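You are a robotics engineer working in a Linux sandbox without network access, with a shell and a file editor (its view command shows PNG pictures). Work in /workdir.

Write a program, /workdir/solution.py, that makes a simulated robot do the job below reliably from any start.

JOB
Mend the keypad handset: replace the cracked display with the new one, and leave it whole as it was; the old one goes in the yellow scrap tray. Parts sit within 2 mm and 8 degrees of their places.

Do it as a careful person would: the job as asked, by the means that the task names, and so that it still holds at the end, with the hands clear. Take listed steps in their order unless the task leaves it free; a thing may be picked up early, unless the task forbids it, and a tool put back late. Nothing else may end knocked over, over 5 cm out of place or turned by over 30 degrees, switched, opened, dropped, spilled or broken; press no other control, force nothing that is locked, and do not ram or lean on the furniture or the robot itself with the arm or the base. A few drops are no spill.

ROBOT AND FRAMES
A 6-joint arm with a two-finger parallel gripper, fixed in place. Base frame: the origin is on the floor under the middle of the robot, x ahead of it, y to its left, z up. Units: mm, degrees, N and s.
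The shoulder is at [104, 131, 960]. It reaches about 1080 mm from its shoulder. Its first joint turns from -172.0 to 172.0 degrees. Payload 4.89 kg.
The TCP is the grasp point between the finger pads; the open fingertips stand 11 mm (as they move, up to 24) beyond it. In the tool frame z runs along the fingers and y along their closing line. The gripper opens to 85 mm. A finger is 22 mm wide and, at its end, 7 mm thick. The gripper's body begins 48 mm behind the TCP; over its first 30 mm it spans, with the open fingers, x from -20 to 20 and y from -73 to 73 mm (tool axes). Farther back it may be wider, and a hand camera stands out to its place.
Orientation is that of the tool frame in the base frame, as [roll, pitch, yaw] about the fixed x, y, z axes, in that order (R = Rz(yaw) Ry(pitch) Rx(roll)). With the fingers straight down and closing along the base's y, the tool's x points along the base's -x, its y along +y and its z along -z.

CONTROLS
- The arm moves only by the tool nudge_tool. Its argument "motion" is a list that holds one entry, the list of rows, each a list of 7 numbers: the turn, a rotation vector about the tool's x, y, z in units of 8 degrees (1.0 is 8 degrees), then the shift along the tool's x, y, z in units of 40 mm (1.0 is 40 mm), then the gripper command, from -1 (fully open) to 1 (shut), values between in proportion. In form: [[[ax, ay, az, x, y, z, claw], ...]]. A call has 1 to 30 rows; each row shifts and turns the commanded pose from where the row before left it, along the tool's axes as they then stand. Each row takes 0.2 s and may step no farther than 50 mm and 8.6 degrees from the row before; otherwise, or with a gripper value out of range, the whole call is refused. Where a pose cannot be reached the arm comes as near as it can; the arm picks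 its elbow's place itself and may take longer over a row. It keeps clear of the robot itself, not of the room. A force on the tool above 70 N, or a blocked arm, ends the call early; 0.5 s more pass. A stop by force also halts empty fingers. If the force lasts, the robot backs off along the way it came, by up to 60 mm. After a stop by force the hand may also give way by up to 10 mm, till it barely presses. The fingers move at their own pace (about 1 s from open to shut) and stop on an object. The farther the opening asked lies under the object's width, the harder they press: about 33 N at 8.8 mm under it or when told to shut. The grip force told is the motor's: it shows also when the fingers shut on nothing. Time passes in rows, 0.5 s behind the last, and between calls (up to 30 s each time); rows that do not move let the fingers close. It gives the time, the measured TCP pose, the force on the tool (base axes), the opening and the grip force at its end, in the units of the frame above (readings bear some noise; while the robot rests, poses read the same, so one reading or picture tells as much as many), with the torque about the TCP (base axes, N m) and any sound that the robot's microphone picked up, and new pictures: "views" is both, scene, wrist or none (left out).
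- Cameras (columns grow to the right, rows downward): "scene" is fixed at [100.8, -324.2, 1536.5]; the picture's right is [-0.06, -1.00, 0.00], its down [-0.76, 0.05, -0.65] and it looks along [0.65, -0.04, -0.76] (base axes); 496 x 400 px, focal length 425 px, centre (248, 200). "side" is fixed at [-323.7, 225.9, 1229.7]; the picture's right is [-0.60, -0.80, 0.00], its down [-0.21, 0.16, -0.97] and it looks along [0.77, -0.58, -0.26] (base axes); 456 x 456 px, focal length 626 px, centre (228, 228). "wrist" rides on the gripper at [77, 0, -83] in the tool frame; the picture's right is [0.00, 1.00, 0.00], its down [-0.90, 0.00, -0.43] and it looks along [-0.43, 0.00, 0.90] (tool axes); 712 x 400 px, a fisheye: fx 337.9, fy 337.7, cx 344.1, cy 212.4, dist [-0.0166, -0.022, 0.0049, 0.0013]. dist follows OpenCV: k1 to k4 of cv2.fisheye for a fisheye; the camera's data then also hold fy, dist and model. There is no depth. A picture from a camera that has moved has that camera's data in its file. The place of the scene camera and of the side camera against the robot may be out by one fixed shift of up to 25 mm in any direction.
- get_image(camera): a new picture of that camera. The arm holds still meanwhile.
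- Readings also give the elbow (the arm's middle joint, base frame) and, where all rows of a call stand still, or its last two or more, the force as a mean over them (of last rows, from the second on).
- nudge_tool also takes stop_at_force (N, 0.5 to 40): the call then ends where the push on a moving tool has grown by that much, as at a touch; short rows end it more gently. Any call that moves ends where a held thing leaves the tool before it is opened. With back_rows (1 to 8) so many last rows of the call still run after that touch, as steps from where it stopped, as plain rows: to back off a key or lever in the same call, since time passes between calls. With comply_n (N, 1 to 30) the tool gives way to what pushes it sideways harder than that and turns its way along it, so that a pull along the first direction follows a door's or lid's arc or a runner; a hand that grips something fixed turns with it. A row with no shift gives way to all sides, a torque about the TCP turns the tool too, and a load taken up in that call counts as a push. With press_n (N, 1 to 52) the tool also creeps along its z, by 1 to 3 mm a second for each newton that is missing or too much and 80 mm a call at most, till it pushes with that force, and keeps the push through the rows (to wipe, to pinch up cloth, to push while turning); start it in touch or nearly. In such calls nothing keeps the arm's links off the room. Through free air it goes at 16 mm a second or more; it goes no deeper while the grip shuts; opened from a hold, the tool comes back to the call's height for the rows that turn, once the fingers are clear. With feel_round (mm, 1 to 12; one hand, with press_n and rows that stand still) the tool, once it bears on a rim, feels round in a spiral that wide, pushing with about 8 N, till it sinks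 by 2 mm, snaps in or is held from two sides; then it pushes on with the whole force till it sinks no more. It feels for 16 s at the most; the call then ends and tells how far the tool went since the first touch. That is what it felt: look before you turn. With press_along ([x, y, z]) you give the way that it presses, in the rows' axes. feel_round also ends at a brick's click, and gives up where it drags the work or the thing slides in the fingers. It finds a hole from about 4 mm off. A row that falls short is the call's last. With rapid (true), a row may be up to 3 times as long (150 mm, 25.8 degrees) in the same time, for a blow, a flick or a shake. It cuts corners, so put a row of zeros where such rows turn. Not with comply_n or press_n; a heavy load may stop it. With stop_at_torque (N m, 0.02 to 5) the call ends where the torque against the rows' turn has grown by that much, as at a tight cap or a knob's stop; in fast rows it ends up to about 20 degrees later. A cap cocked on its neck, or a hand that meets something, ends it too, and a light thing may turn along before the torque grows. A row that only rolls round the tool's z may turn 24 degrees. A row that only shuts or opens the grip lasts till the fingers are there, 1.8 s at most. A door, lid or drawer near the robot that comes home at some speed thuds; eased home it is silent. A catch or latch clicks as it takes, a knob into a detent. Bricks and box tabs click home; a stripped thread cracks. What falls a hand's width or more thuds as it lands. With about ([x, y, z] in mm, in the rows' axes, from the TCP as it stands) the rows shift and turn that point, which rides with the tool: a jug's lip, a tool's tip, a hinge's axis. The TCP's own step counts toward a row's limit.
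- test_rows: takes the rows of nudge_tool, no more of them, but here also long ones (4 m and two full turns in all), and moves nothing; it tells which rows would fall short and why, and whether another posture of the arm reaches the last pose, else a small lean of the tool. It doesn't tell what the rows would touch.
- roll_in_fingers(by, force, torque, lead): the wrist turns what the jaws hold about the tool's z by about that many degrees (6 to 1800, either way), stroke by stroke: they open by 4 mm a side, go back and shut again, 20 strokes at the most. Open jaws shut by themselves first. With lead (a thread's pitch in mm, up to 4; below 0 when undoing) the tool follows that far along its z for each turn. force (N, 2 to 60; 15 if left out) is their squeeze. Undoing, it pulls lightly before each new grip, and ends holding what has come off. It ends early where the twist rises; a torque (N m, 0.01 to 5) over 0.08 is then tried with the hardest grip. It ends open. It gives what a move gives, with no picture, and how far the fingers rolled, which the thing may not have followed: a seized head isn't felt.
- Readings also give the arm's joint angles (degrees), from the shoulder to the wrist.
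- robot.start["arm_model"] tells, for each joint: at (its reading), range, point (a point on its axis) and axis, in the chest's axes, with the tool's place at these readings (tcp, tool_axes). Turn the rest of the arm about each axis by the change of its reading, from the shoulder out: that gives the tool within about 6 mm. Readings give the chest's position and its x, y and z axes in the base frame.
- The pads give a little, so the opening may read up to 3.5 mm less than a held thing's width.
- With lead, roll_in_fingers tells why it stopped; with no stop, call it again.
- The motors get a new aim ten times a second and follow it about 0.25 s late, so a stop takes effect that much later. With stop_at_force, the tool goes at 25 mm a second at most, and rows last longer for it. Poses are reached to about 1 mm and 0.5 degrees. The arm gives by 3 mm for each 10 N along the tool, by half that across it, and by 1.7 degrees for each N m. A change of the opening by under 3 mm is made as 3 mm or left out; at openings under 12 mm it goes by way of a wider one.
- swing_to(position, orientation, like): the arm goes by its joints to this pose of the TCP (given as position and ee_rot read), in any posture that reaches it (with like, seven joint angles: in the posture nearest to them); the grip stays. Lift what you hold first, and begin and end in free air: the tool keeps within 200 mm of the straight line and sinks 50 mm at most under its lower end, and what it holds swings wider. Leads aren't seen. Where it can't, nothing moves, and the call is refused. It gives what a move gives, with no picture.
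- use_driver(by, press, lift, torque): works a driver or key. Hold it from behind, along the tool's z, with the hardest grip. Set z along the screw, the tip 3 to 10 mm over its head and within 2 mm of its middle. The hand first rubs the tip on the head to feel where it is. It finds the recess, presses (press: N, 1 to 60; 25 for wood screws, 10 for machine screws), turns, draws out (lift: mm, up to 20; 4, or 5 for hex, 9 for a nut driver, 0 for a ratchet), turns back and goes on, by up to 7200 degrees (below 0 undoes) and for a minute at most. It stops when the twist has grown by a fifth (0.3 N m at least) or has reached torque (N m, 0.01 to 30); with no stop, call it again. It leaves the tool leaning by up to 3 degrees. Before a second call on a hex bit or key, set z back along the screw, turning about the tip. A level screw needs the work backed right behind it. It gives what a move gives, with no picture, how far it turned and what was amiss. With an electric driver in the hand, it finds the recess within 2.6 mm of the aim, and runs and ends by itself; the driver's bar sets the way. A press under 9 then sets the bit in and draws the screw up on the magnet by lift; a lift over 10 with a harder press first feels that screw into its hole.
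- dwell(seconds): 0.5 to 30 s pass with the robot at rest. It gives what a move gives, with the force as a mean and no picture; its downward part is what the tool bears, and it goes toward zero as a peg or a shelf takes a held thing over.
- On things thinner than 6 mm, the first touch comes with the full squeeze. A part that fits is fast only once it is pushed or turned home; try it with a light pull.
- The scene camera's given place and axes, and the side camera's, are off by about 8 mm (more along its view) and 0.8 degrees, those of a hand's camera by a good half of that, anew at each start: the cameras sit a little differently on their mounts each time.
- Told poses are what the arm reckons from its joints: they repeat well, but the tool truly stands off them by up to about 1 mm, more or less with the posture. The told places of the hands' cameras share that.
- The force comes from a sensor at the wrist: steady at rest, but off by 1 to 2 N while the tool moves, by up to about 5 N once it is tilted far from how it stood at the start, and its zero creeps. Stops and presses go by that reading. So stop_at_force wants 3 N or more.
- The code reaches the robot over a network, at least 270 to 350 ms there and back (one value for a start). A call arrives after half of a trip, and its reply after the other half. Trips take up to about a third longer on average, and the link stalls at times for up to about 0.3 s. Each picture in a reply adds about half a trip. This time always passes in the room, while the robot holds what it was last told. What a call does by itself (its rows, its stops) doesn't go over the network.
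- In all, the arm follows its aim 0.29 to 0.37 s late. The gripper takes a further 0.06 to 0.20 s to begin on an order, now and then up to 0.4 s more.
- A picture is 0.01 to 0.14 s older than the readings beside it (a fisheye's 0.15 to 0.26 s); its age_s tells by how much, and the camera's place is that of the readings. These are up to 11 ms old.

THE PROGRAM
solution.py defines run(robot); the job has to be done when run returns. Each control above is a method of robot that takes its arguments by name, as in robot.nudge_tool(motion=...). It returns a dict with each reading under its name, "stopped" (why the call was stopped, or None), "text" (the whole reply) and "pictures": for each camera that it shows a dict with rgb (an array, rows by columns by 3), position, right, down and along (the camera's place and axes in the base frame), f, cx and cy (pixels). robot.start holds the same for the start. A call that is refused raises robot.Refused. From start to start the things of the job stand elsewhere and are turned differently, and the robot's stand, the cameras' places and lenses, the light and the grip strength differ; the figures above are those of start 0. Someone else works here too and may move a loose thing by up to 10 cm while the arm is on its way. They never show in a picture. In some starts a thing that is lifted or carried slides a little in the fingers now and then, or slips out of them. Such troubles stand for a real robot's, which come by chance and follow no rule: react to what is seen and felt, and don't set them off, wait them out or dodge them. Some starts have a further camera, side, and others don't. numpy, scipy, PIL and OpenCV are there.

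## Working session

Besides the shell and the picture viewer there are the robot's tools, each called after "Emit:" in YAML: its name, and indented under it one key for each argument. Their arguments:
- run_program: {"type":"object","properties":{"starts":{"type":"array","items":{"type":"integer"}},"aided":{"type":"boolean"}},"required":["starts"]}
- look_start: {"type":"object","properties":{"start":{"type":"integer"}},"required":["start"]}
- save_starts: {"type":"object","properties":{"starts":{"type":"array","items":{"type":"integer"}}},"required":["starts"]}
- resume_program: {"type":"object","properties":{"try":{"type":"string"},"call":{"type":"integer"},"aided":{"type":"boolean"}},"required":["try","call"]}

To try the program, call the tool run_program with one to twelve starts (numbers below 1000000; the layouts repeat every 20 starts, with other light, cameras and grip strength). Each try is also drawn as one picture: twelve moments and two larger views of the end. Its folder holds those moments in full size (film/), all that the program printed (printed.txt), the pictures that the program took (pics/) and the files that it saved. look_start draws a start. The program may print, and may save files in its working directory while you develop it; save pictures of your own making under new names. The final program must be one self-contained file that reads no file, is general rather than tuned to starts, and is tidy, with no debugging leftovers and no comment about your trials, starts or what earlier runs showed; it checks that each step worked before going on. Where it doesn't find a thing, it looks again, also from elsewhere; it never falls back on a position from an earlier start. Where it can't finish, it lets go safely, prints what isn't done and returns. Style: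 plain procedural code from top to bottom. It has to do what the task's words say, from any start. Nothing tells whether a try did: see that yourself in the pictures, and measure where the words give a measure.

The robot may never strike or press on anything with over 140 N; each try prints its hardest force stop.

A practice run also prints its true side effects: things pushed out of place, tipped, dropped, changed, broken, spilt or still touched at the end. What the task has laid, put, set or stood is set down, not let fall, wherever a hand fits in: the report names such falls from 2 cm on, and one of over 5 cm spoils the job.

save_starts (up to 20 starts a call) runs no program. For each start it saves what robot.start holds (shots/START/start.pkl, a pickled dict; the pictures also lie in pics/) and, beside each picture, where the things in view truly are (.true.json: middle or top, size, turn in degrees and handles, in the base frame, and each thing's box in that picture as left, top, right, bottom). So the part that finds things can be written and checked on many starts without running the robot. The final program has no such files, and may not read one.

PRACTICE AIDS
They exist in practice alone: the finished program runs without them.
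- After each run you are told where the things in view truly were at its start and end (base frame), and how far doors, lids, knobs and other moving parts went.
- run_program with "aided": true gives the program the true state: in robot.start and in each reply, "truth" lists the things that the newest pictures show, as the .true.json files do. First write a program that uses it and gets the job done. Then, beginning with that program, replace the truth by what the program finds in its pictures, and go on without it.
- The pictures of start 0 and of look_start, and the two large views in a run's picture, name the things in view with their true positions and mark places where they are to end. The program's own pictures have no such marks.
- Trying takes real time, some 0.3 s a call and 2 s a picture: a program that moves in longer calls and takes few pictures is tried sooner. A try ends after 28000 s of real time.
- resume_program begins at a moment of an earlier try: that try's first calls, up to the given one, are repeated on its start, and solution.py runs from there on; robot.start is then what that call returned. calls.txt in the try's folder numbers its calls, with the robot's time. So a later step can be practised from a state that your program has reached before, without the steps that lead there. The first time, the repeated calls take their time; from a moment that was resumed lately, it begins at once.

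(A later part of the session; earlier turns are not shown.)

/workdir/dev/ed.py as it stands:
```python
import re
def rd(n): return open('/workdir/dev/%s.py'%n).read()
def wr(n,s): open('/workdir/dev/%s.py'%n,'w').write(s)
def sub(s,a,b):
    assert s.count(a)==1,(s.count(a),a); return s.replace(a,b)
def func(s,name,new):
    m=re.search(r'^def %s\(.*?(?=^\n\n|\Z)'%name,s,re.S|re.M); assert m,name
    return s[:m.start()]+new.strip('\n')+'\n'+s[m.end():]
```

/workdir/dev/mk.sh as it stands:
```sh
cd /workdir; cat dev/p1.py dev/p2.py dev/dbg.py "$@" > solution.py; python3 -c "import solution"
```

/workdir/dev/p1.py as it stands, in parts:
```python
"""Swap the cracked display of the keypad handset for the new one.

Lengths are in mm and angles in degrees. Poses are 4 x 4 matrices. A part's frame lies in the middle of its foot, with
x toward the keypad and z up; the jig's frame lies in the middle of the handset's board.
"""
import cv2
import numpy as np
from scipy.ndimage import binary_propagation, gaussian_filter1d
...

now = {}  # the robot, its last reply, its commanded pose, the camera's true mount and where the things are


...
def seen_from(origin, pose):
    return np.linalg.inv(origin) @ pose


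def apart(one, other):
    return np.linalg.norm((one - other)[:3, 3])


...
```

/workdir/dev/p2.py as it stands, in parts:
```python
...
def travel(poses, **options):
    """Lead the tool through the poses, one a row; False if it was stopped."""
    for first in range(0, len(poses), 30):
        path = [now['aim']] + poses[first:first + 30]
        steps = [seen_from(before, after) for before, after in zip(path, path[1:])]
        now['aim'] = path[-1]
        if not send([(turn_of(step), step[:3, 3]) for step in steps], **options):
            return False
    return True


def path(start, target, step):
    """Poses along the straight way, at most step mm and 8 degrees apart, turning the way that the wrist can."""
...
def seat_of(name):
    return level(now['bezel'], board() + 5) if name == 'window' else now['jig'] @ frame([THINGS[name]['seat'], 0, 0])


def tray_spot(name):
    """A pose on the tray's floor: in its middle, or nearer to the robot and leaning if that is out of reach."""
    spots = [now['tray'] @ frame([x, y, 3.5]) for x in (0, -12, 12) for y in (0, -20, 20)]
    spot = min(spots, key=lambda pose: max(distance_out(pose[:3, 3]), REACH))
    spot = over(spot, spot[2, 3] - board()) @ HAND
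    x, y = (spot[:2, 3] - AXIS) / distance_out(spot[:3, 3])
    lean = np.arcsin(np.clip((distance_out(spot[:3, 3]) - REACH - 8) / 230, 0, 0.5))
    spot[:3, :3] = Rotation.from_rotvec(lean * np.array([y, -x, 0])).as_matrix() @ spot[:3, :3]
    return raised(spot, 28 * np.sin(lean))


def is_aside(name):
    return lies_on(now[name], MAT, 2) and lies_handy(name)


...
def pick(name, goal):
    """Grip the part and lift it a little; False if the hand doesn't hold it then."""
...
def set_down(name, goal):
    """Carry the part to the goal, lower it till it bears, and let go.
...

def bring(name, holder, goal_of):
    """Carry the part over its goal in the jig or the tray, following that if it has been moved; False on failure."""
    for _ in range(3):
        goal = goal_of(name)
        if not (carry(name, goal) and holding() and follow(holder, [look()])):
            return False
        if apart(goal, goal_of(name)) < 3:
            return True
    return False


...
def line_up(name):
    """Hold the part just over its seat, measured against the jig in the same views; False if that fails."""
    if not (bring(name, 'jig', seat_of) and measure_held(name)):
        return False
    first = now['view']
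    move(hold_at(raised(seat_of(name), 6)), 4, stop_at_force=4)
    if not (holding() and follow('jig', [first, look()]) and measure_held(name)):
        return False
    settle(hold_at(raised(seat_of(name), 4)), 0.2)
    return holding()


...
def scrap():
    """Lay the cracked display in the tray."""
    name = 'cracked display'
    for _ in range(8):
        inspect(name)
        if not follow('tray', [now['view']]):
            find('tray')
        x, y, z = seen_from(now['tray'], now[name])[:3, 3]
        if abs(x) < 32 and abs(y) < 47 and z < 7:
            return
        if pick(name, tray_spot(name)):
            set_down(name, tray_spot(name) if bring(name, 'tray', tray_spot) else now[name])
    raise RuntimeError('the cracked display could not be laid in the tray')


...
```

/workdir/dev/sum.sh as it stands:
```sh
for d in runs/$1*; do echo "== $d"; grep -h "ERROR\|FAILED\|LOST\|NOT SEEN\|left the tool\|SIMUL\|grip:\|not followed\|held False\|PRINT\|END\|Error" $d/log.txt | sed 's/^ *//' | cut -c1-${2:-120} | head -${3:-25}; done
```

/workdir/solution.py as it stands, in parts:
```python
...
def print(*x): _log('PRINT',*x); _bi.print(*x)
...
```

Emit:
run_program:
  starts: [2,3,9,11]

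```text
start 2: the program ran to its end; ended at 40 s after 20 calls; force stops 0; side effects: none; picture: runs/029_start2/film.png
truly, at the start (base frame, mm): rubber keypad middle [685.0, -544.0, 769.0], turned 180.0 degrees; new display middle [575.0, -518.0, 752.0], turned -177.0 degrees; white display bezel middle [685.0, -596.0, 768.0], turned 180.0 degrees; clear display window middle [685.0, -596.0, 771.0], turned 180.0 degrees; red front cover middle [685.0, -573.0, 769.0], turned 180.0 degrees; cracked display middle [685.0, -596.0, 767.0], turned 180.0 degrees; scrap top [840.0, -498.0, 747.0], turned 180.0 degrees
truly, at the end (base frame, mm): rubber keypad middle [685.0, -545.0, 769.0], turned 180.0 degrees; new display middle [575.0, -518.0, 752.0], turned -177.0 degrees; white display bezel middle [685.0, -596.0, 768.0], turned -180.0 degrees; clear display window middle [685.0, -596.0, 771.0], turned 180.0 degrees; red front cover middle [685.0, -573.0, 769.0], turned 180.0 degrees; cracked display middle [685.0, -596.0, 767.0], turned 180.0 degrees; scrap top [840.0, -498.0, 747.0], turned 180.0 degrees; clamped keypad handset middle [685.0, -573.0, 755.0], turned 180.0 degrees; green parts mat middle [685.0, -563.0, 745.0], turned 180.0 degrees; yellow scrap tray middle [840.0, -498.0, 752.0], turned 180.0 degrees; keypad handset leaflet middle [651.0, -852.0, 873.0], turned 178.0 degrees
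rough [ 706.72 -592.71  722.01] -90 call 3
ok [ 684.84 -573.09  765.28] 89.9434588128492

start 3: the program ran to its end; ended at 42 s after 20 calls; force stops 0; side effects: none; picture: runs/029_start3/film.png
truly, at the start (base frame, mm): rubber keypad middle [585.0, -444.0, 769.0], turned 180.0 degrees; new display middle [475.0, -418.0, 752.0], turned -177.0 degrees; white display bezel middle [585.0, -496.0, 768.0], turned 180.0 degrees; clear display window middle [585.0, -496.0, 771.0], turned 180.0 degrees; red front cover middle [585.0, -473.0, 769.0], turned 180.0 degrees; cracked display middle [585.0, -496.0, 767.0], turned 180.0 degrees; scrap top [740.0, -398.0, 747.0], turned 180.0 degrees; red phone middle [-60.0, -651.0, 807.0], turned 180.0 degrees; blue phone middle [-138.0, -651.0, 807.0], turned -180.0 degrees; yellow phone middle [-216.0, -651.0, 807.0], turned 180.0 degrees; charging chart middle [-255.0, -850.0, 925.0], turned 180.0 degrees
truly, at the end (base frame, mm): rubber keypad middle [585.0, -445.0, 769.0], turned 180.0 degrees; new display middle [475.0, -418.0, 752.0], turned -177.0 degrees; white display bezel middle [585.0, -496.0, 768.0], turned 180.0 degrees; clear display window middle [585.0, -496.0, 771.0], turned 180.0 degrees; red front cover middle [585.0, -473.0, 769.0], turned 180.0 degrees; cracked display middle [585.0, -496.0, 767.0], turned 180.0 degrees; scrap top [740.0, -398.0, 747.0], turned 180.0 degrees; clamped keypad handset middle [585.0, -473.0, 755.0], turned 180.0 degrees; green parts mat middle [585.0, -463.0, 745.0], turned 180.0 degrees; yellow scrap tray middle [740.0, -398.0, 752.0], turned 180.0 degrees; keypad handset leaflet middle [601.0, -764.0, 873.0], turned 173.0 degrees
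rough [ 585.43 -469.92  771.18] -90 call 3
ok [ 584.67 -472.56  764.71] 89.78083987418445

start 9: the program ran to its end; ended at 41 s after 20 calls; force stops 0; side effects: none; picture: runs/029_start9/film.png
truly, at the start (base frame, mm): rubber keypad middle [535.0, -444.0, 769.0], turned 180.0 degrees; new display middle [425.0, -418.0, 752.0], turned -177.0 degrees; white display bezel middle [535.0, -496.0, 768.0], turned 180.0 degrees; clear display window middle [535.0, -496.0, 771.0], turned 180.0 degrees; red front cover middle [535.0, -473.0, 769.0], turned 180.0 degrees; cracked display middle [535.0, -496.0, 767.0], turned 180.0 degrees; scrap top [690.0, -398.0, 747.0], turned 180.0 degrees; yellow scrap tray middle [690.0, -398.0, 752.0], turned 180.0 degrees
truly, at the end (base frame, mm): rubber keypad middle [535.0, -445.0, 769.0], turned -180.0 degrees; new display middle [425.0, -418.0, 752.0], turned -177.0 degrees; white display bezel middle [535.0, -496.0, 768.0], turned 180.0 degrees; clear display window middle [535.0, -496.0, 771.0], turned -180.0 degrees; red front cover middle [535.0, -473.0, 769.0], turned -180.0 degrees; cracked display middle [535.0, -496.0, 767.0], turned 180.0 degrees; scrap top [690.0, -398.0, 747.0], turned 180.0 degrees; clamped keypad handset middle [535.0, -473.0, 755.0], turned -180.0 degrees; green parts mat middle [535.0, -463.0, 745.0], turned -180.0 degrees; yellow scrap tray middle [690.0, -398.0, 752.0], turned 180.0 degrees; keypad handset leaflet middle [543.0, -769.0, 873.0], turned -169.0 degrees
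rough [ 526.95 -469.91  769.93] -90 call 3
ok [ 534.66 -472.26  764.91] 89.86421761418582

start 11: the program ran to its end; ended at 43 s after 20 calls; force stops 0; side effects: none; picture: runs/029_start11/film.png
truly, at the start (base frame, mm): rubber keypad middle [485.0, -544.0, 769.0], turned 180.0 degrees; new display middle [375.0, -518.0, 752.0], turned -177.0 degrees; white display bezel middle [485.0, -596.0, 768.0], turned 180.0 degrees; clear display window middle [485.0, -596.0, 771.0], turned 180.0 degrees; red front cover middle [485.0, -573.0, 769.0], turned 180.0 degrees; cracked display middle [485.0, -596.0, 767.0], turned 180.0 degrees; scrap top [640.0, -498.0, 747.0], turned 180.0 degrees; clamped keypad handset middle [485.0, -573.0, 755.0], turned 180.0 degrees; green parts mat middle [485.0, -563.0, 745.0], turned 180.0 degrees; keypad handset leaflet middle [400.0, -847.0, 873.0], turned 176.0 degrees
truly, at the end (base frame, mm): rubber keypad middle [485.0, -544.0, 769.0], turned -180.0 degrees; new display middle [375.0, -518.0, 752.0], turned -177.0 degrees; white display bezel middle [485.0, -596.0, 768.0], turned -180.0 degrees; clear display window middle [485.0, -596.0, 771.0], turned -180.0 degrees; red front cover middle [485.0, -573.0, 769.0], turned -180.0 degrees; cracked display middle [485.0, -596.0, 767.0], turned -180.0 degrees; scrap top [640.0, -498.0, 747.0], turned 180.0 degrees; clamped keypad handset middle [485.0, -573.0, 755.0], turned -180.0 degrees; green parts mat middle [485.0, -563.0, 745.0], turned -180.0 degrees; yellow scrap tray middle [640.0, -498.0, 752.0], turned 180.0 degrees; keypad handset leaflet middle [400.0, -847.0, 873.0], turned 176.0 degrees
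rough [ 484.21 -569.66  773.95] -90 call 3
ok [ 484.56 -572.78  765.11] 89.84879939487908
```

```bash
cd /workdir && sh dev/mk.sh
```

```text
(no output)
```

Emit:
run_program:
  starts: [42,62,82,142,162,182,202,222,242,262]

```text
start 42: the program ran to its end; ended at 381 s after 201 calls; force stops 0; side effects: none; picture: runs/030_start42/film.png
truly, at the start (base frame, mm): rubber keypad middle [685.0, -544.0, 769.0], turned 180.0 degrees; new display middle [575.0, -518.0, 752.0], turned -177.0 degrees; clear display window middle [685.0, -596.0, 771.0], turned 180.0 degrees; red front cover middle [685.0, -573.0, 769.0], turned 180.0 degrees; cracked display middle [685.0, -596.0, 767.0], turned 180.0 degrees; scrap top [840.0, -498.0, 747.0], turned 180.0 degrees; red phone middle [40.0, -751.0, 807.0], turned 180.0 degrees; blue phone middle [-38.0, -751.0, 807.0], turned -180.0 degrees; yellow phone middle [-116.0, -751.0, 807.0], turned 180.0 degrees; white phone middle [-194.0, -751.0, 807.0], turned -180.0 degrees
truly, at the end (base frame, mm): rubber keypad middle [685.0, -545.0, 769.0], turned 180.0 degrees; new display middle [685.0, -596.0, 767.0], turned 180.0 degrees; white display bezel middle [685.0, -596.0, 768.0], turned 180.0 degrees; clear display window middle [685.0, -596.0, 771.0], turned 180.0 degrees; red front cover middle [685.0, -573.0, 769.0], turned 180.0 degrees; cracked display middle [819.0, -485.0, 749.0], turned 180.0 degrees; scrap top [840.0, -498.0, 747.0], turned 180.0 degrees; clamped keypad handset middle [685.0, -573.0, 755.0], turned 180.0 degrees; green parts mat middle [685.0, -563.0, 745.0], turned -180.0 degrees; yellow scrap tray middle [840.0, -498.0, 752.0], turned 180.0 degrees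; keypad handset leaflet middle [651.0, -852.0, 873.0], turned 178.0 degrees
Done: the new display is in, the cover has snapped on and the cracked display lies in the tray.

start 62: the program ran to its end; ended at 407 s after 206 calls; force stops 0; side effects: none; picture: runs/030_start62/film.png
truly, at the start (base frame, mm): rubber keypad middle [685.0, -544.0, 769.0], turned 180.0 degrees; new display middle [575.0, -518.0, 752.0], turned -177.0 degrees; white display bezel middle [685.0, -596.0, 768.0], turned 180.0 degrees; clear display window middle [685.0, -596.0, 771.0], turned 180.0 degrees; red front cover middle [685.0, -573.0, 769.0], turned 180.0 degrees; cracked display middle [685.0, -596.0, 767.0], turned 180.0 degrees; scrap top [840.0, -498.0, 747.0], turned 180.0 degrees
truly, at the end (base frame, mm): rubber keypad middle [685.0, -545.0, 769.0], turned 180.0 degrees; new display middle [685.0, -597.0, 767.0], turned 180.0 degrees; white display bezel middle [686.0, -597.0, 768.0], turned -180.0 degrees; clear display window middle [686.0, -596.0, 771.0], turned -180.0 degrees; red front cover middle [685.0, -573.0, 769.0], turned 180.0 degrees; cracked display middle [819.0, -482.0, 749.0], turned 180.0 degrees; scrap top [840.0, -494.0, 747.0], turned 180.0 degrees; clamped keypad handset middle [685.0, -573.0, 755.0], turned 180.0 degrees; green parts mat middle [685.0, -563.0, 745.0], turned -180.0 degrees; yellow scrap tray middle [840.0, -494.0, 752.0], turned 180.0 degrees; keypad handset leaflet middle [651.0, -852.0, 873.0], turned 178.0 degrees
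Done: the new display is in, the cover has snapped on and the cracked display lies in the tray.

start 82: the program ran to its end; ended at 388 s after 196 calls; force stops 0; side effects: none; picture: runs/030_start82/film.png
truly, at the start (base frame, mm): rubber keypad middle [685.0, -544.0, 769.0], turned 180.0 degrees; new display middle [575.0, -518.0, 752.0], turned -177.0 degrees; white display bezel middle [685.0, -596.0, 768.0], turned 180.0 degrees; clear display window middle [685.0, -596.0, 771.0], turned 180.0 degrees; red front cover middle [685.0, -573.0, 769.0], turned 180.0 degrees; cracked display middle [685.0, -596.0, 767.0], turned 180.0 degrees; scrap top [840.0, -498.0, 747.0], turned 180.0 degrees
truly, at the end (base frame, mm): rubber keypad middle [685.0, -545.0, 769.0], turned 180.0 degrees; new display middle [685.0, -596.0, 767.0], turned 180.0 degrees; white display bezel middle [685.0, -596.0, 768.0], turned -180.0 degrees; clear display window middle [685.0, -596.0, 771.0], turned -180.0 degrees; red front cover middle [685.0, -573.0, 769.0], turned 180.0 degrees; cracked display middle [820.0, -485.0, 749.0], turned -180.0 degrees; scrap top [840.0, -498.0, 747.0], turned 180.0 degrees; clamped keypad handset middle [685.0, -573.0, 755.0], turned 180.0 degrees; green parts mat middle [685.0, -563.0, 745.0], turned -180.0 degrees; yellow scrap tray middle [840.0, -498.0, 752.0], turned 180.0 degrees; keypad handset leaflet middle [651.0, -852.0, 873.0], turned 178.0 degrees
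Done: the new display is in, the cover has snapped on and the cracked display lies in the tray.

start 142: the program ran to its end; ended at 392 s after 216 calls; force stops 0; side effects: none; picture: runs/030_start142/film.png
truly, at the start (base frame, mm): rubber keypad middle [685.0, -544.0, 769.0], turned 180.0 degrees; new display middle [575.0, -518.0, 752.0], turned -177.0 degrees; white display bezel middle [685.0, -596.0, 768.0], turned 180.0 degrees; clear display window middle [685.0, -596.0, 771.0], turned 180.0 degrees; red front cover middle [685.0, -573.0, 769.0], turned 180.0 degrees; cracked display middle [685.0, -596.0, 767.0], turned 180.0 degrees; scrap top [840.0, -498.0, 747.0], turned 180.0 degrees
truly, at the end (base frame, mm): rubber keypad middle [685.0, -544.0, 769.0], turned 180.0 degrees; new display middle [685.0, -596.0, 767.0], turned -180.0 degrees; white display bezel middle [685.0, -595.0, 768.0], turned 180.0 degrees; clear display window middle [685.0, -595.0, 771.0], turned -180.0 degrees; red front cover middle [685.0, -573.0, 769.0], turned -180.0 degrees; cracked display middle [820.0, -486.0, 749.0], turned 180.0 degrees; scrap top [840.0, -498.0, 747.0], turned 180.0 degrees; clamped keypad handset middle [685.0, -573.0, 755.0], turned 180.0 degrees; green parts mat middle [685.0, -563.0, 745.0], turned 180.0 degrees; yellow scrap tray middle [840.0, -498.0, 752.0], turned 180.0 degrees; keypad handset leaflet middle [651.0, -852.0, 873.0], turned 178.0 degrees
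Done: the new display is in, the cover has snapped on and the cracked display lies in the tray.

start 162: the program ran to its end; ended at 423 s after 217 calls; force stops 0; side effects: none; picture: runs/030_start162/film.png
truly, at the start (base frame, mm): rubber keypad middle [685.0, -544.0, 769.0], turned 180.0 degrees; new display middle [575.0, -518.0, 752.0], turned -177.0 degrees; white display bezel middle [685.0, -596.0, 768.0], turned 180.0 degrees; clear display window middle [685.0, -596.0, 771.0], turned 180.0 degrees; red front cover middle [685.0, -573.0, 769.0], turned 180.0 degrees; cracked display middle [685.0, -596.0, 767.0], turned 180.0 degrees; scrap top [840.0, -498.0, 747.0], turned 180.0 degrees
truly, at the end (base frame, mm): rubber keypad middle [685.0, -545.0, 769.0], turned -180.0 degrees; new display middle [685.0, -596.0, 767.0], turned -180.0 degrees; white display bezel middle [685.0, -596.0, 768.0], turned -180.0 degrees; clear display window middle [685.0, -595.0, 771.0], turned -180.0 degrees; red front cover middle [685.0, -573.0, 769.0], turned -180.0 degrees; cracked display middle [821.0, -486.0, 749.0], turned 180.0 degrees; scrap top [840.0, -498.0, 747.0], turned 180.0 degrees; clamped keypad handset middle [685.0, -573.0, 755.0], turned -180.0 degrees; green parts mat middle [685.0, -563.0, 745.0], turned -180.0 degrees; yellow scrap tray middle [840.0, -498.0, 752.0], turned 180.0 degrees; keypad handset leaflet middle [651.0, -852.0, 873.0], turned 178.0 degrees
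Done: the new display is in, the cover has snapped on and the cracked display lies in the tray.

start 182: the program ran to its end; ended at 369 s after 178 calls; force stops 0; side effects: none; picture: runs/030_start182/film.png
truly, at the start (base frame, mm): rubber keypad middle [685.0, -544.0, 769.0], turned 180.0 degrees; new display middle [575.0, -518.0, 752.0], turned -177.0 degrees; white display bezel middle [685.0, -596.0, 768.0], turned 180.0 degrees; clear display window middle [685.0, -596.0, 771.0], turned 180.0 degrees; red front cover middle [685.0, -573.0, 769.0], turned 180.0 degrees; cracked display middle [685.0, -596.0, 767.0], turned 180.0 degrees; scrap top [840.0, -498.0, 747.0], turned 180.0 degrees
truly, at the end (base frame, mm): rubber keypad middle [685.0, -545.0, 769.0], turned -180.0 degrees; new display middle [685.0, -596.0, 767.0], turned 180.0 degrees; white display bezel middle [685.0, -596.0, 768.0], turned 180.0 degrees; clear display window middle [685.0, -596.0, 771.0], turned 180.0 degrees; red front cover middle [685.0, -573.0, 769.0], turned 180.0 degrees; cracked display middle [820.0, -486.0, 749.0], turned -180.0 degrees; scrap top [840.0, -498.0, 747.0], turned -180.0 degrees; clamped keypad handset middle [685.0, -573.0, 755.0], turned -180.0 degrees; green parts mat middle [685.0, -563.0, 745.0], turned -180.0 degrees; yellow scrap tray middle [840.0, -498.0, 752.0], turned -180.0 degrees; keypad handset leaflet middle [651.0, -852.0, 873.0], turned 178.0 degrees
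Done: the new display is in, the cover has snapped on and the cracked display lies in the tray.

start 202: the program ran to its end; ended at 370 s after 184 calls; force stops 0; side effects: none; picture: runs/030_start202/film.png
truly, at the start (base frame, mm): rubber keypad middle [685.0, -544.0, 769.0], turned 180.0 degrees; new display middle [575.0, -518.0, 752.0], turned -177.0 degrees; white display bezel middle [685.0, -596.0, 768.0], turned 180.0 degrees; clear display window middle [685.0, -596.0, 771.0], turned 180.0 degrees; red front cover middle [685.0, -573.0, 769.0], turned 180.0 degrees; cracked display middle [685.0, -596.0, 767.0], turned 180.0 degrees; scrap top [840.0, -498.0, 747.0], turned 180.0 degrees
truly, at the end (base frame, mm): rubber keypad middle [685.0, -545.0, 769.0], turned 180.0 degrees; new display middle [685.0, -596.0, 767.0], turned 180.0 degrees; white display bezel middle [685.0, -596.0, 768.0], turned -180.0 degrees; clear display window middle [685.0, -596.0, 771.0], turned -180.0 degrees; red front cover middle [685.0, -573.0, 769.0], turned -180.0 degrees; cracked display middle [821.0, -485.0, 749.0], turned 180.0 degrees; scrap top [840.0, -498.0, 747.0], turned 180.0 degrees; clamped keypad handset middle [685.0, -573.0, 755.0], turned 180.0 degrees; green parts mat middle [685.0, -563.0, 745.0], turned 180.0 degrees; yellow scrap tray middle [840.0, -498.0, 752.0], turned 180.0 degrees; keypad handset leaflet middle [651.0, -852.0, 873.0], turned 178.0 degrees
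Done: the new display is in, the cover has snapped on and the cracked display lies in the tray.

start 222: the program ran to its end; ended at 401 s after 206 calls; force stops 0; side effects: none; picture: runs/030_start222/film.png
truly, at the start (base frame, mm): rubber keypad middle [685.0, -544.0, 769.0], turned 180.0 degrees; new display middle [575.0, -518.0, 752.0], turned -177.0 degrees; white display bezel middle [685.0, -596.0, 768.0], turned 180.0 degrees; clear display window middle [685.0, -596.0, 771.0], turned 180.0 degrees; red front cover middle [685.0, -573.0, 769.0], turned 180.0 degrees; cracked display middle [685.0, -596.0, 767.0], turned 180.0 degrees; scrap top [840.0, -498.0, 747.0], turned 180.0 degrees
truly, at the end (base frame, mm): rubber keypad middle [685.0, -545.0, 769.0], turned 180.0 degrees; new display middle [685.0, -596.0, 767.0], turned 179.0 degrees; white display bezel middle [686.0, -596.0, 768.0], turned 180.0 degrees; clear display window middle [685.0, -596.0, 771.0], turned 180.0 degrees; red front cover middle [685.0, -573.0, 769.0], turned 180.0 degrees; cracked display middle [821.0, -486.0, 749.0], turned 180.0 degrees; scrap top [840.0, -498.0, 747.0], turned -180.0 degrees; clamped keypad handset middle [685.0, -573.0, 755.0], turned 180.0 degrees; green parts mat middle [685.0, -563.0, 745.0], turned -180.0 degrees; yellow scrap tray middle [840.0, -498.0, 752.0], turned -180.0 degrees; keypad handset leaflet middle [651.0, -852.0, 873.0], turned 178.0 degrees
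Done: the new display is in, the cover has snapped on and the cracked display lies in the tray.

start 242: the program ran to its end; ended at 346 s after 187 calls; force stops 0; side effects: none; picture: runs/030_start242/film.png
truly, at the start (base frame, mm): rubber keypad middle [685.0, -544.0, 769.0], turned 180.0 degrees; new display middle [575.0, -518.0, 752.0], turned -177.0 degrees; white display bezel middle [685.0, -596.0, 768.0], turned 180.0 degrees; clear display window middle [685.0, -596.0, 771.0], turned 180.0 degrees; red front cover middle [685.0, -573.0, 769.0], turned 180.0 degrees; cracked display middle [685.0, -596.0, 767.0], turned 180.0 degrees; scrap top [840.0, -498.0, 747.0], turned 180.0 degrees
truly, at the end (base frame, mm): rubber keypad middle [685.0, -545.0, 769.0], turned -180.0 degrees; new display middle [685.0, -596.0, 767.0], turned 180.0 degrees; white display bezel middle [685.0, -596.0, 768.0], turned 180.0 degrees; clear display window middle [685.0, -596.0, 771.0], turned 180.0 degrees; red front cover middle [685.0, -573.0, 769.0], turned -180.0 degrees; cracked display middle [821.0, -486.0, 749.0], turned 179.0 degrees; scrap top [840.0, -498.0, 747.0], turned 180.0 degrees; clamped keypad handset middle [685.0, -573.0, 755.0], turned -180.0 degrees; green parts mat middle [685.0, -563.0, 745.0], turned -180.0 degrees; yellow scrap tray middle [840.0, -498.0, 752.0], turned 180.0 degrees; keypad handset leaflet middle [651.0, -852.0, 873.0], turned 178.0 degrees
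Done: the new display is in, the cover has snapped on and the cracked display lies in the tray.

start 262: the program ran to its end; ended at 366 s after 196 calls; force stops 0; side effects: none; picture: runs/030_start262/film.png
truly, at the start (base frame, mm): rubber keypad middle [685.0, -544.0, 769.0], turned 180.0 degrees; new display middle [575.0, -518.0, 752.0], turned -177.0 degrees; white display bezel middle [685.0, -596.0, 768.0], turned 180.0 degrees; clear display window middle [685.0, -596.0, 771.0], turned 180.0 degrees; red front cover middle [685.0, -573.0, 769.0], turned 180.0 degrees; cracked display middle [685.0, -596.0, 767.0], turned 180.0 degrees; scrap top [840.0, -498.0, 747.0], turned 180.0 degrees
truly, at the end (base frame, mm): rubber keypad middle [685.0, -544.0, 769.0], turned 180.0 degrees; new display middle [685.0, -596.0, 767.0], turned -180.0 degrees; white display bezel middle [685.0, -596.0, 768.0], turned -180.0 degrees; clear display window middle [685.0, -596.0, 771.0], turned -180.0 degrees; red front cover middle [685.0, -573.0, 769.0], turned 180.0 degrees; cracked display middle [821.0, -486.0, 749.0], turned 180.0 degrees; scrap top [840.0, -498.0, 747.0], turned -180.0 degrees; clamped keypad handset middle [685.0, -573.0, 755.0], turned -180.0 degrees; green parts mat middle [685.0, -563.0, 745.0], turned -180.0 degrees; yellow scrap tray middle [840.0, -498.0, 752.0], turned -180.0 degrees; keypad handset leaflet middle [651.0, -852.0, 873.0], turned 178.0 degrees
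Done: the new display is in, the cover has snapped on and the cracked display lies in the tray.
```

```bash
cd /workdir && sh dev/sum.sh 030 150 12 | grep -v PRINT; grep -h "touch \|held " runs/030_start62/log.txt | sed 's/^ *//' | cut -c1-110; echo; grep -n "scrap" -A14 runs/030_start62/log.txt | cut -c1-200 | head -40
```

```text
== runs/030_start142
END calls 216 pics 41 t 391.7 real 690 cpu 26
== runs/030_start162
#36 [618.8, -500.7, 802.3] [180.0, 0.2, 146.1] F [-0.4, 0.0, 0.2] gap 40.0 0.0 ['stopped in row 14: the held thing left the tool; the command']
LOST
grip: blocked 0.0 0 0.0 [78.28 55.16 14.19] [-0.77  0.   51.57] wrist -14
END calls 217 pics 44 t 422.8 real 754 cpu 32
== runs/030_start182
END calls 178 pics 41 t 369.0 real 677 cpu 25
== runs/030_start202
END calls 184 pics 41 t 370.0 real 682 cpu 26
== runs/030_start222
END calls 206 pics 41 t 400.3 real 696 cpu 27
== runs/030_start242
#82 [819.7, -487.6, 774.4] [179.9, 0.2, 89.8] F [-0.7, -0.3, 0.6] gap 29.2 0.1 ['stopped in row 6: the held thing left the tool; the commande']
END calls 187 pics 41 t 345.4 real 649 cpu 25
== runs/030_start262
END calls 196 pics 41 t 366.0 real 681 cpu 25
== runs/030_start42
END calls 201 pics 41 t 380.6 real 655 cpu 27
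== runs/030_start62
#78 [764.4, -568.2, 788.6] [-179.7, 0.2, 90.3] F [-0.3, -0.1, 0.7] gap 29.1 0.1 ['stopped in row 10: the held thing left the tool; the command']
LOST
LOST
grip: blocked 0.0 90 0.0 [ -2.75 -73.37  -1.54] [-0.    0.   90.25] wrist -52
END calls 206 pics 43 t 407.1 real 701 cpu 28
== runs/030_start82
END calls 196 pics 41 t 387.8 real 665 cpu 26
#78 [764.4, -568.2, 788.6] [-179.7, 0.2, 90.3] F [-0.3, -0.1, 0.7] gap 29.1 0.1 ['stopped in row 10: the held 
held True v27 [-0.72  0.38 21.97] [-2.19  1.54  0.01] q 0.77
held True v28 [-0.37  0.29 21.96] [-2.41  1.96  0.01] q 0.73
touch [-0.48 -0.25  1.97] [ 0.08  0.05 -0.2 ]
held True v33 [-0.73  0.3  22.27] [-0.05 -0.17  0.09] q 0.89
held True v34 [-0.51 -0.06 22.26] [ 0.23 -0.04  0.12] q 0.92
touch [-0.58 -0.21 -0.06] [ 0.03  0.24 -0.03]
held True v39 [-0.17 -0.13 22.13] [-0.32  0.02  0.06] q 0.97
held True v40 [ 0.48 -0.07 22.12] [-0.49 -0.22  0.04] q 0.95
touch [-0.02 -0.27  1.17] [-0.29  0.12 -0.02]

29:> scrap  call 66 t 148.5
30-    measure cracked display v19 [-0.11 -0.07 -0.33] [0.03 0.92 0.2 ] q [0.96 0.77] cr 33  jig [ 685.13 -572.49] 89.9
31-  > pick cracked display call 70 t 155.3
32-      #75 [685.1, -595.7, 788.1] [-179.8, 0.3, 90.3] F [-0.3, 0.4, 3.3] gap 33.9 17.5 []
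33-  picked [ 0.22  0.14 22.79]
34-      #78 [764.4, -568.2, 788.6] [-179.7, 0.2, 90.3] F [-0.3, -0.1, 0.7] gap 29.1 0.1 ['stopped in row 10: the held thing left the tool; the command']
35-  LOST
36-  > set_down cracked display call 78 t 173.2
37-    LOST
38-    measure cracked display v21 [ 20.25 -73.37 -22.1 ] [0.   0.   0.25] q [0.98 0.8 ] cr 28  jig [ 685.13 -572.49] 89.9
39-  > pick cracked display call 85 t 183.5
40-    grip: blocked 0.0 90 0.0 [ -2.75 -73.37  -1.54] [-0.    0.   90.25] wrist -52
41-      #90 [759.2, -575.5, 764.8] [179.9, 0.0, -180.0] F [0.3, -0.7, 2.6] gap 44.0 16.8 []
42-  picked [ 0.7   0.12 21.59]
43-  > set_down cracked display call 94 t 206.1
```

```bash
cd /workdir/dev && python3 - <<'E'
from ed import *
a,b=rd('p1'),rd('p2')
a=sub(a,'''"""Swap the cracked display of the keypad handset for the new one.

''','''"""Swap the cracked display of the keypad handset for the new one.

The program finds the handset, learns the wrist camera's mount, lays the cover and the bezel with its window on the mat,
puts the cracked display in the tray, and seats the new display, the bezel and the cover. It looks at each part after
handling it, and takes it again if it isn't where it should be.

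''')
a=sub(a,'''now = {}  # the robot, its last reply, its commanded pose, the camera's true mount and where the things are
''','''# What is known so far: each thing's pose under its name; the robot, its last reply and view, the commanded pose (aim)
# and grip (claw), and the camera's true mount; the part in the hand, its pose there (held) and the width gripped; the
# sounds heard, the grips that missed, the bare places on the mat, and the parts that go between display and cover (stack)
now = {}
''')
a=a.replace("the grips that missed, the bare places on the mat, and the parts that go between display and cover (stack)","the grips that missed, the mat's bare places, and the parts between display and cover (stack).")
wr('p1',a); wr('p2',b)
E
cd ..; awk 'length>120{print FILENAME":"FNR": "length}' dev/p1.py dev/p2.py
cat dev/p1.py dev/p2.py > solution.py; python3 - <<'E'
import ast,collections
src=open('/workdir/solution.py').read(); t=ast.parse(src)
loads=collections.Counter(n.id for n in ast.walk(t) if isinstance(n,ast.Name) and isinstance(n.ctx,ast.Load))
for n in t.body:
    names=[n.name] if isinstance(n,ast.FunctionDef) else [x.id for tt in getattr(n,'targets',[]) for x in ast.walk(tt) if isinstance(x,ast.Name)]
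    for k in names:
        if not loads[k]: print('unused',k)
for f in [n for n in t.body if isinstance(n,ast.FunctionDef)]:
    st={x.id for x in ast.walk(f) if isinstance(x,ast.Name) and isinstance(x.ctx,ast.Store)}|{a.arg for a in f.args.args}
    ld={x.id for x in ast.walk(f) if isinstance(x,ast.Name) and isinstance(x.ctx,ast.Load)}
    if st-ld-{'_'}: print(f.name,'unused local',st-ld-{'_'})
    g={n.name for n in t.body if isinstance(n,ast.FunctionDef)}
    if st&g: print(f.name,'shadows',st&g)
print(len(src.splitlines()))
E
head -22 solution.py; head -12 runs/030_start62/calls.txt | cut -c1-200; grep -c . runs/030_start62/calls.txt; sed -n 76,80p runs/030_start62/calls.txt | cut -c1-250; ls runs/030_start62
```

```text
unused run
travel shadows {'path'}
tray_spot unused local {'name'}
1002
"""Swap the cracked display of the keypad handset for the new one.

The program finds the handset, learns the wrist camera's mount, lays the cover and the bezel with its window on the mat,
puts the cracked display in the tray, and seats the new display, the bezel and the cover. It looks at each part after
handling it, and takes it again if it isn't where it should be.

Lengths are in mm and angles in degrees. Poses are 4 x 4 matrices. A part's frame lies in the middle of its foot, with
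x toward the keypad and z up; the jig's frame lies in the middle of the handset's board.
"""
import cv2
import numpy as np
from scipy.ndimage import binary_propagation, gaussian_filter1d
from scipy.optimize import least_squares
from scipy.spatial.transform import Rotation

# What is known so far: each thing's pose under its name; the robot, its last reply and view, the commanded pose (aim)
# and grip (claw), and the camera's true mount; the part in the hand, its pose there (held) and the width gripped; the
# sounds heard, the grips that missed, the mat's bare places, and the parts between display and cover (stack).
now = {}


# ---------------------------------------------------------------- geometry
1 3.8 s nudge_tool
2 4.1 s get_image
3 7.7 s nudge_tool
4 8.1 s get_image
5 10.4 s nudge_tool
6 10.8 s get_image
7 14.6 s nudge_tool
8 14.9 s get_image
9 20.7 s nudge_tool
10 21.1 s get_image
11 24.8 s nudge_tool
12 25.2 s get_image
206
76 167.3 s nudge_tool
77 168.6 s nudge_tool
78 173.2 s nudge_tool
79 174.8 s nudge_tool
80 176.4 s nudge_tool
calls.txt
film
film.png
log.txt
pics
printed.txt
shots.pkl
solution.py
states.pkl
```

```bash
cd /workdir/dev && python3 - <<'E'
from ed import *
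b=rd('p2')
b=sub(b,"""        path = [now['aim']] + poses[first:first + 30]
        steps = [seen_from(before, after) for before, after in zip(path, path[1:])]
        now['aim'] = path[-1]
""","""        way = [now['aim']] + poses[first:first + 30]
        steps = [seen_from(before, after) for before, after in zip(way, way[1:])]
        now['aim'] = way[-1]
""")
b=sub(b,"def tray_spot(name):","def tray_spot():")
b=sub(b,"""def is_aside(name):""","""def goal_in(holder, name):
    return tray_spot() if holder == 'tray' else seat_of(name)


def is_aside(name):""")
b=sub(b,"def bring(name, holder, goal_of):","def bring(name, holder):")
b=sub(b,"        goal = goal_of(name)\n","        goal = goal_in(holder, name)\n")
b=sub(b,"apart(goal, goal_of(name))","apart(goal, goal_in(holder, name))")
b=sub(b,"bring(name, 'jig', seat_of)","bring(name, 'jig')")
b=sub(b,"pick(name, tray_spot(name))","pick(name, tray_spot())")
b=sub(b,"set_down(name, tray_spot(name) if bring(name, 'tray', tray_spot) else now[name])","set_down(name, tray_spot() if bring(name, 'tray') else now[name])")
wr('p2',b)
E
cd ..; grep -n "tray_spot\|goal_in" dev/p2.py; sh dev/mk.sh
```

```text
326:def tray_spot():
337:def goal_in(holder, name):
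338:    return tray_spot() if holder == 'tray' else seat_of(name)
514:        goal = goal_in(holder, name)
517:        if apart(goal, goal_in(holder, name)) < 3:
600:        if pick(name, tray_spot()):
601:            set_down(name, tray_spot() if bring(name, 'tray') else now[name])
```

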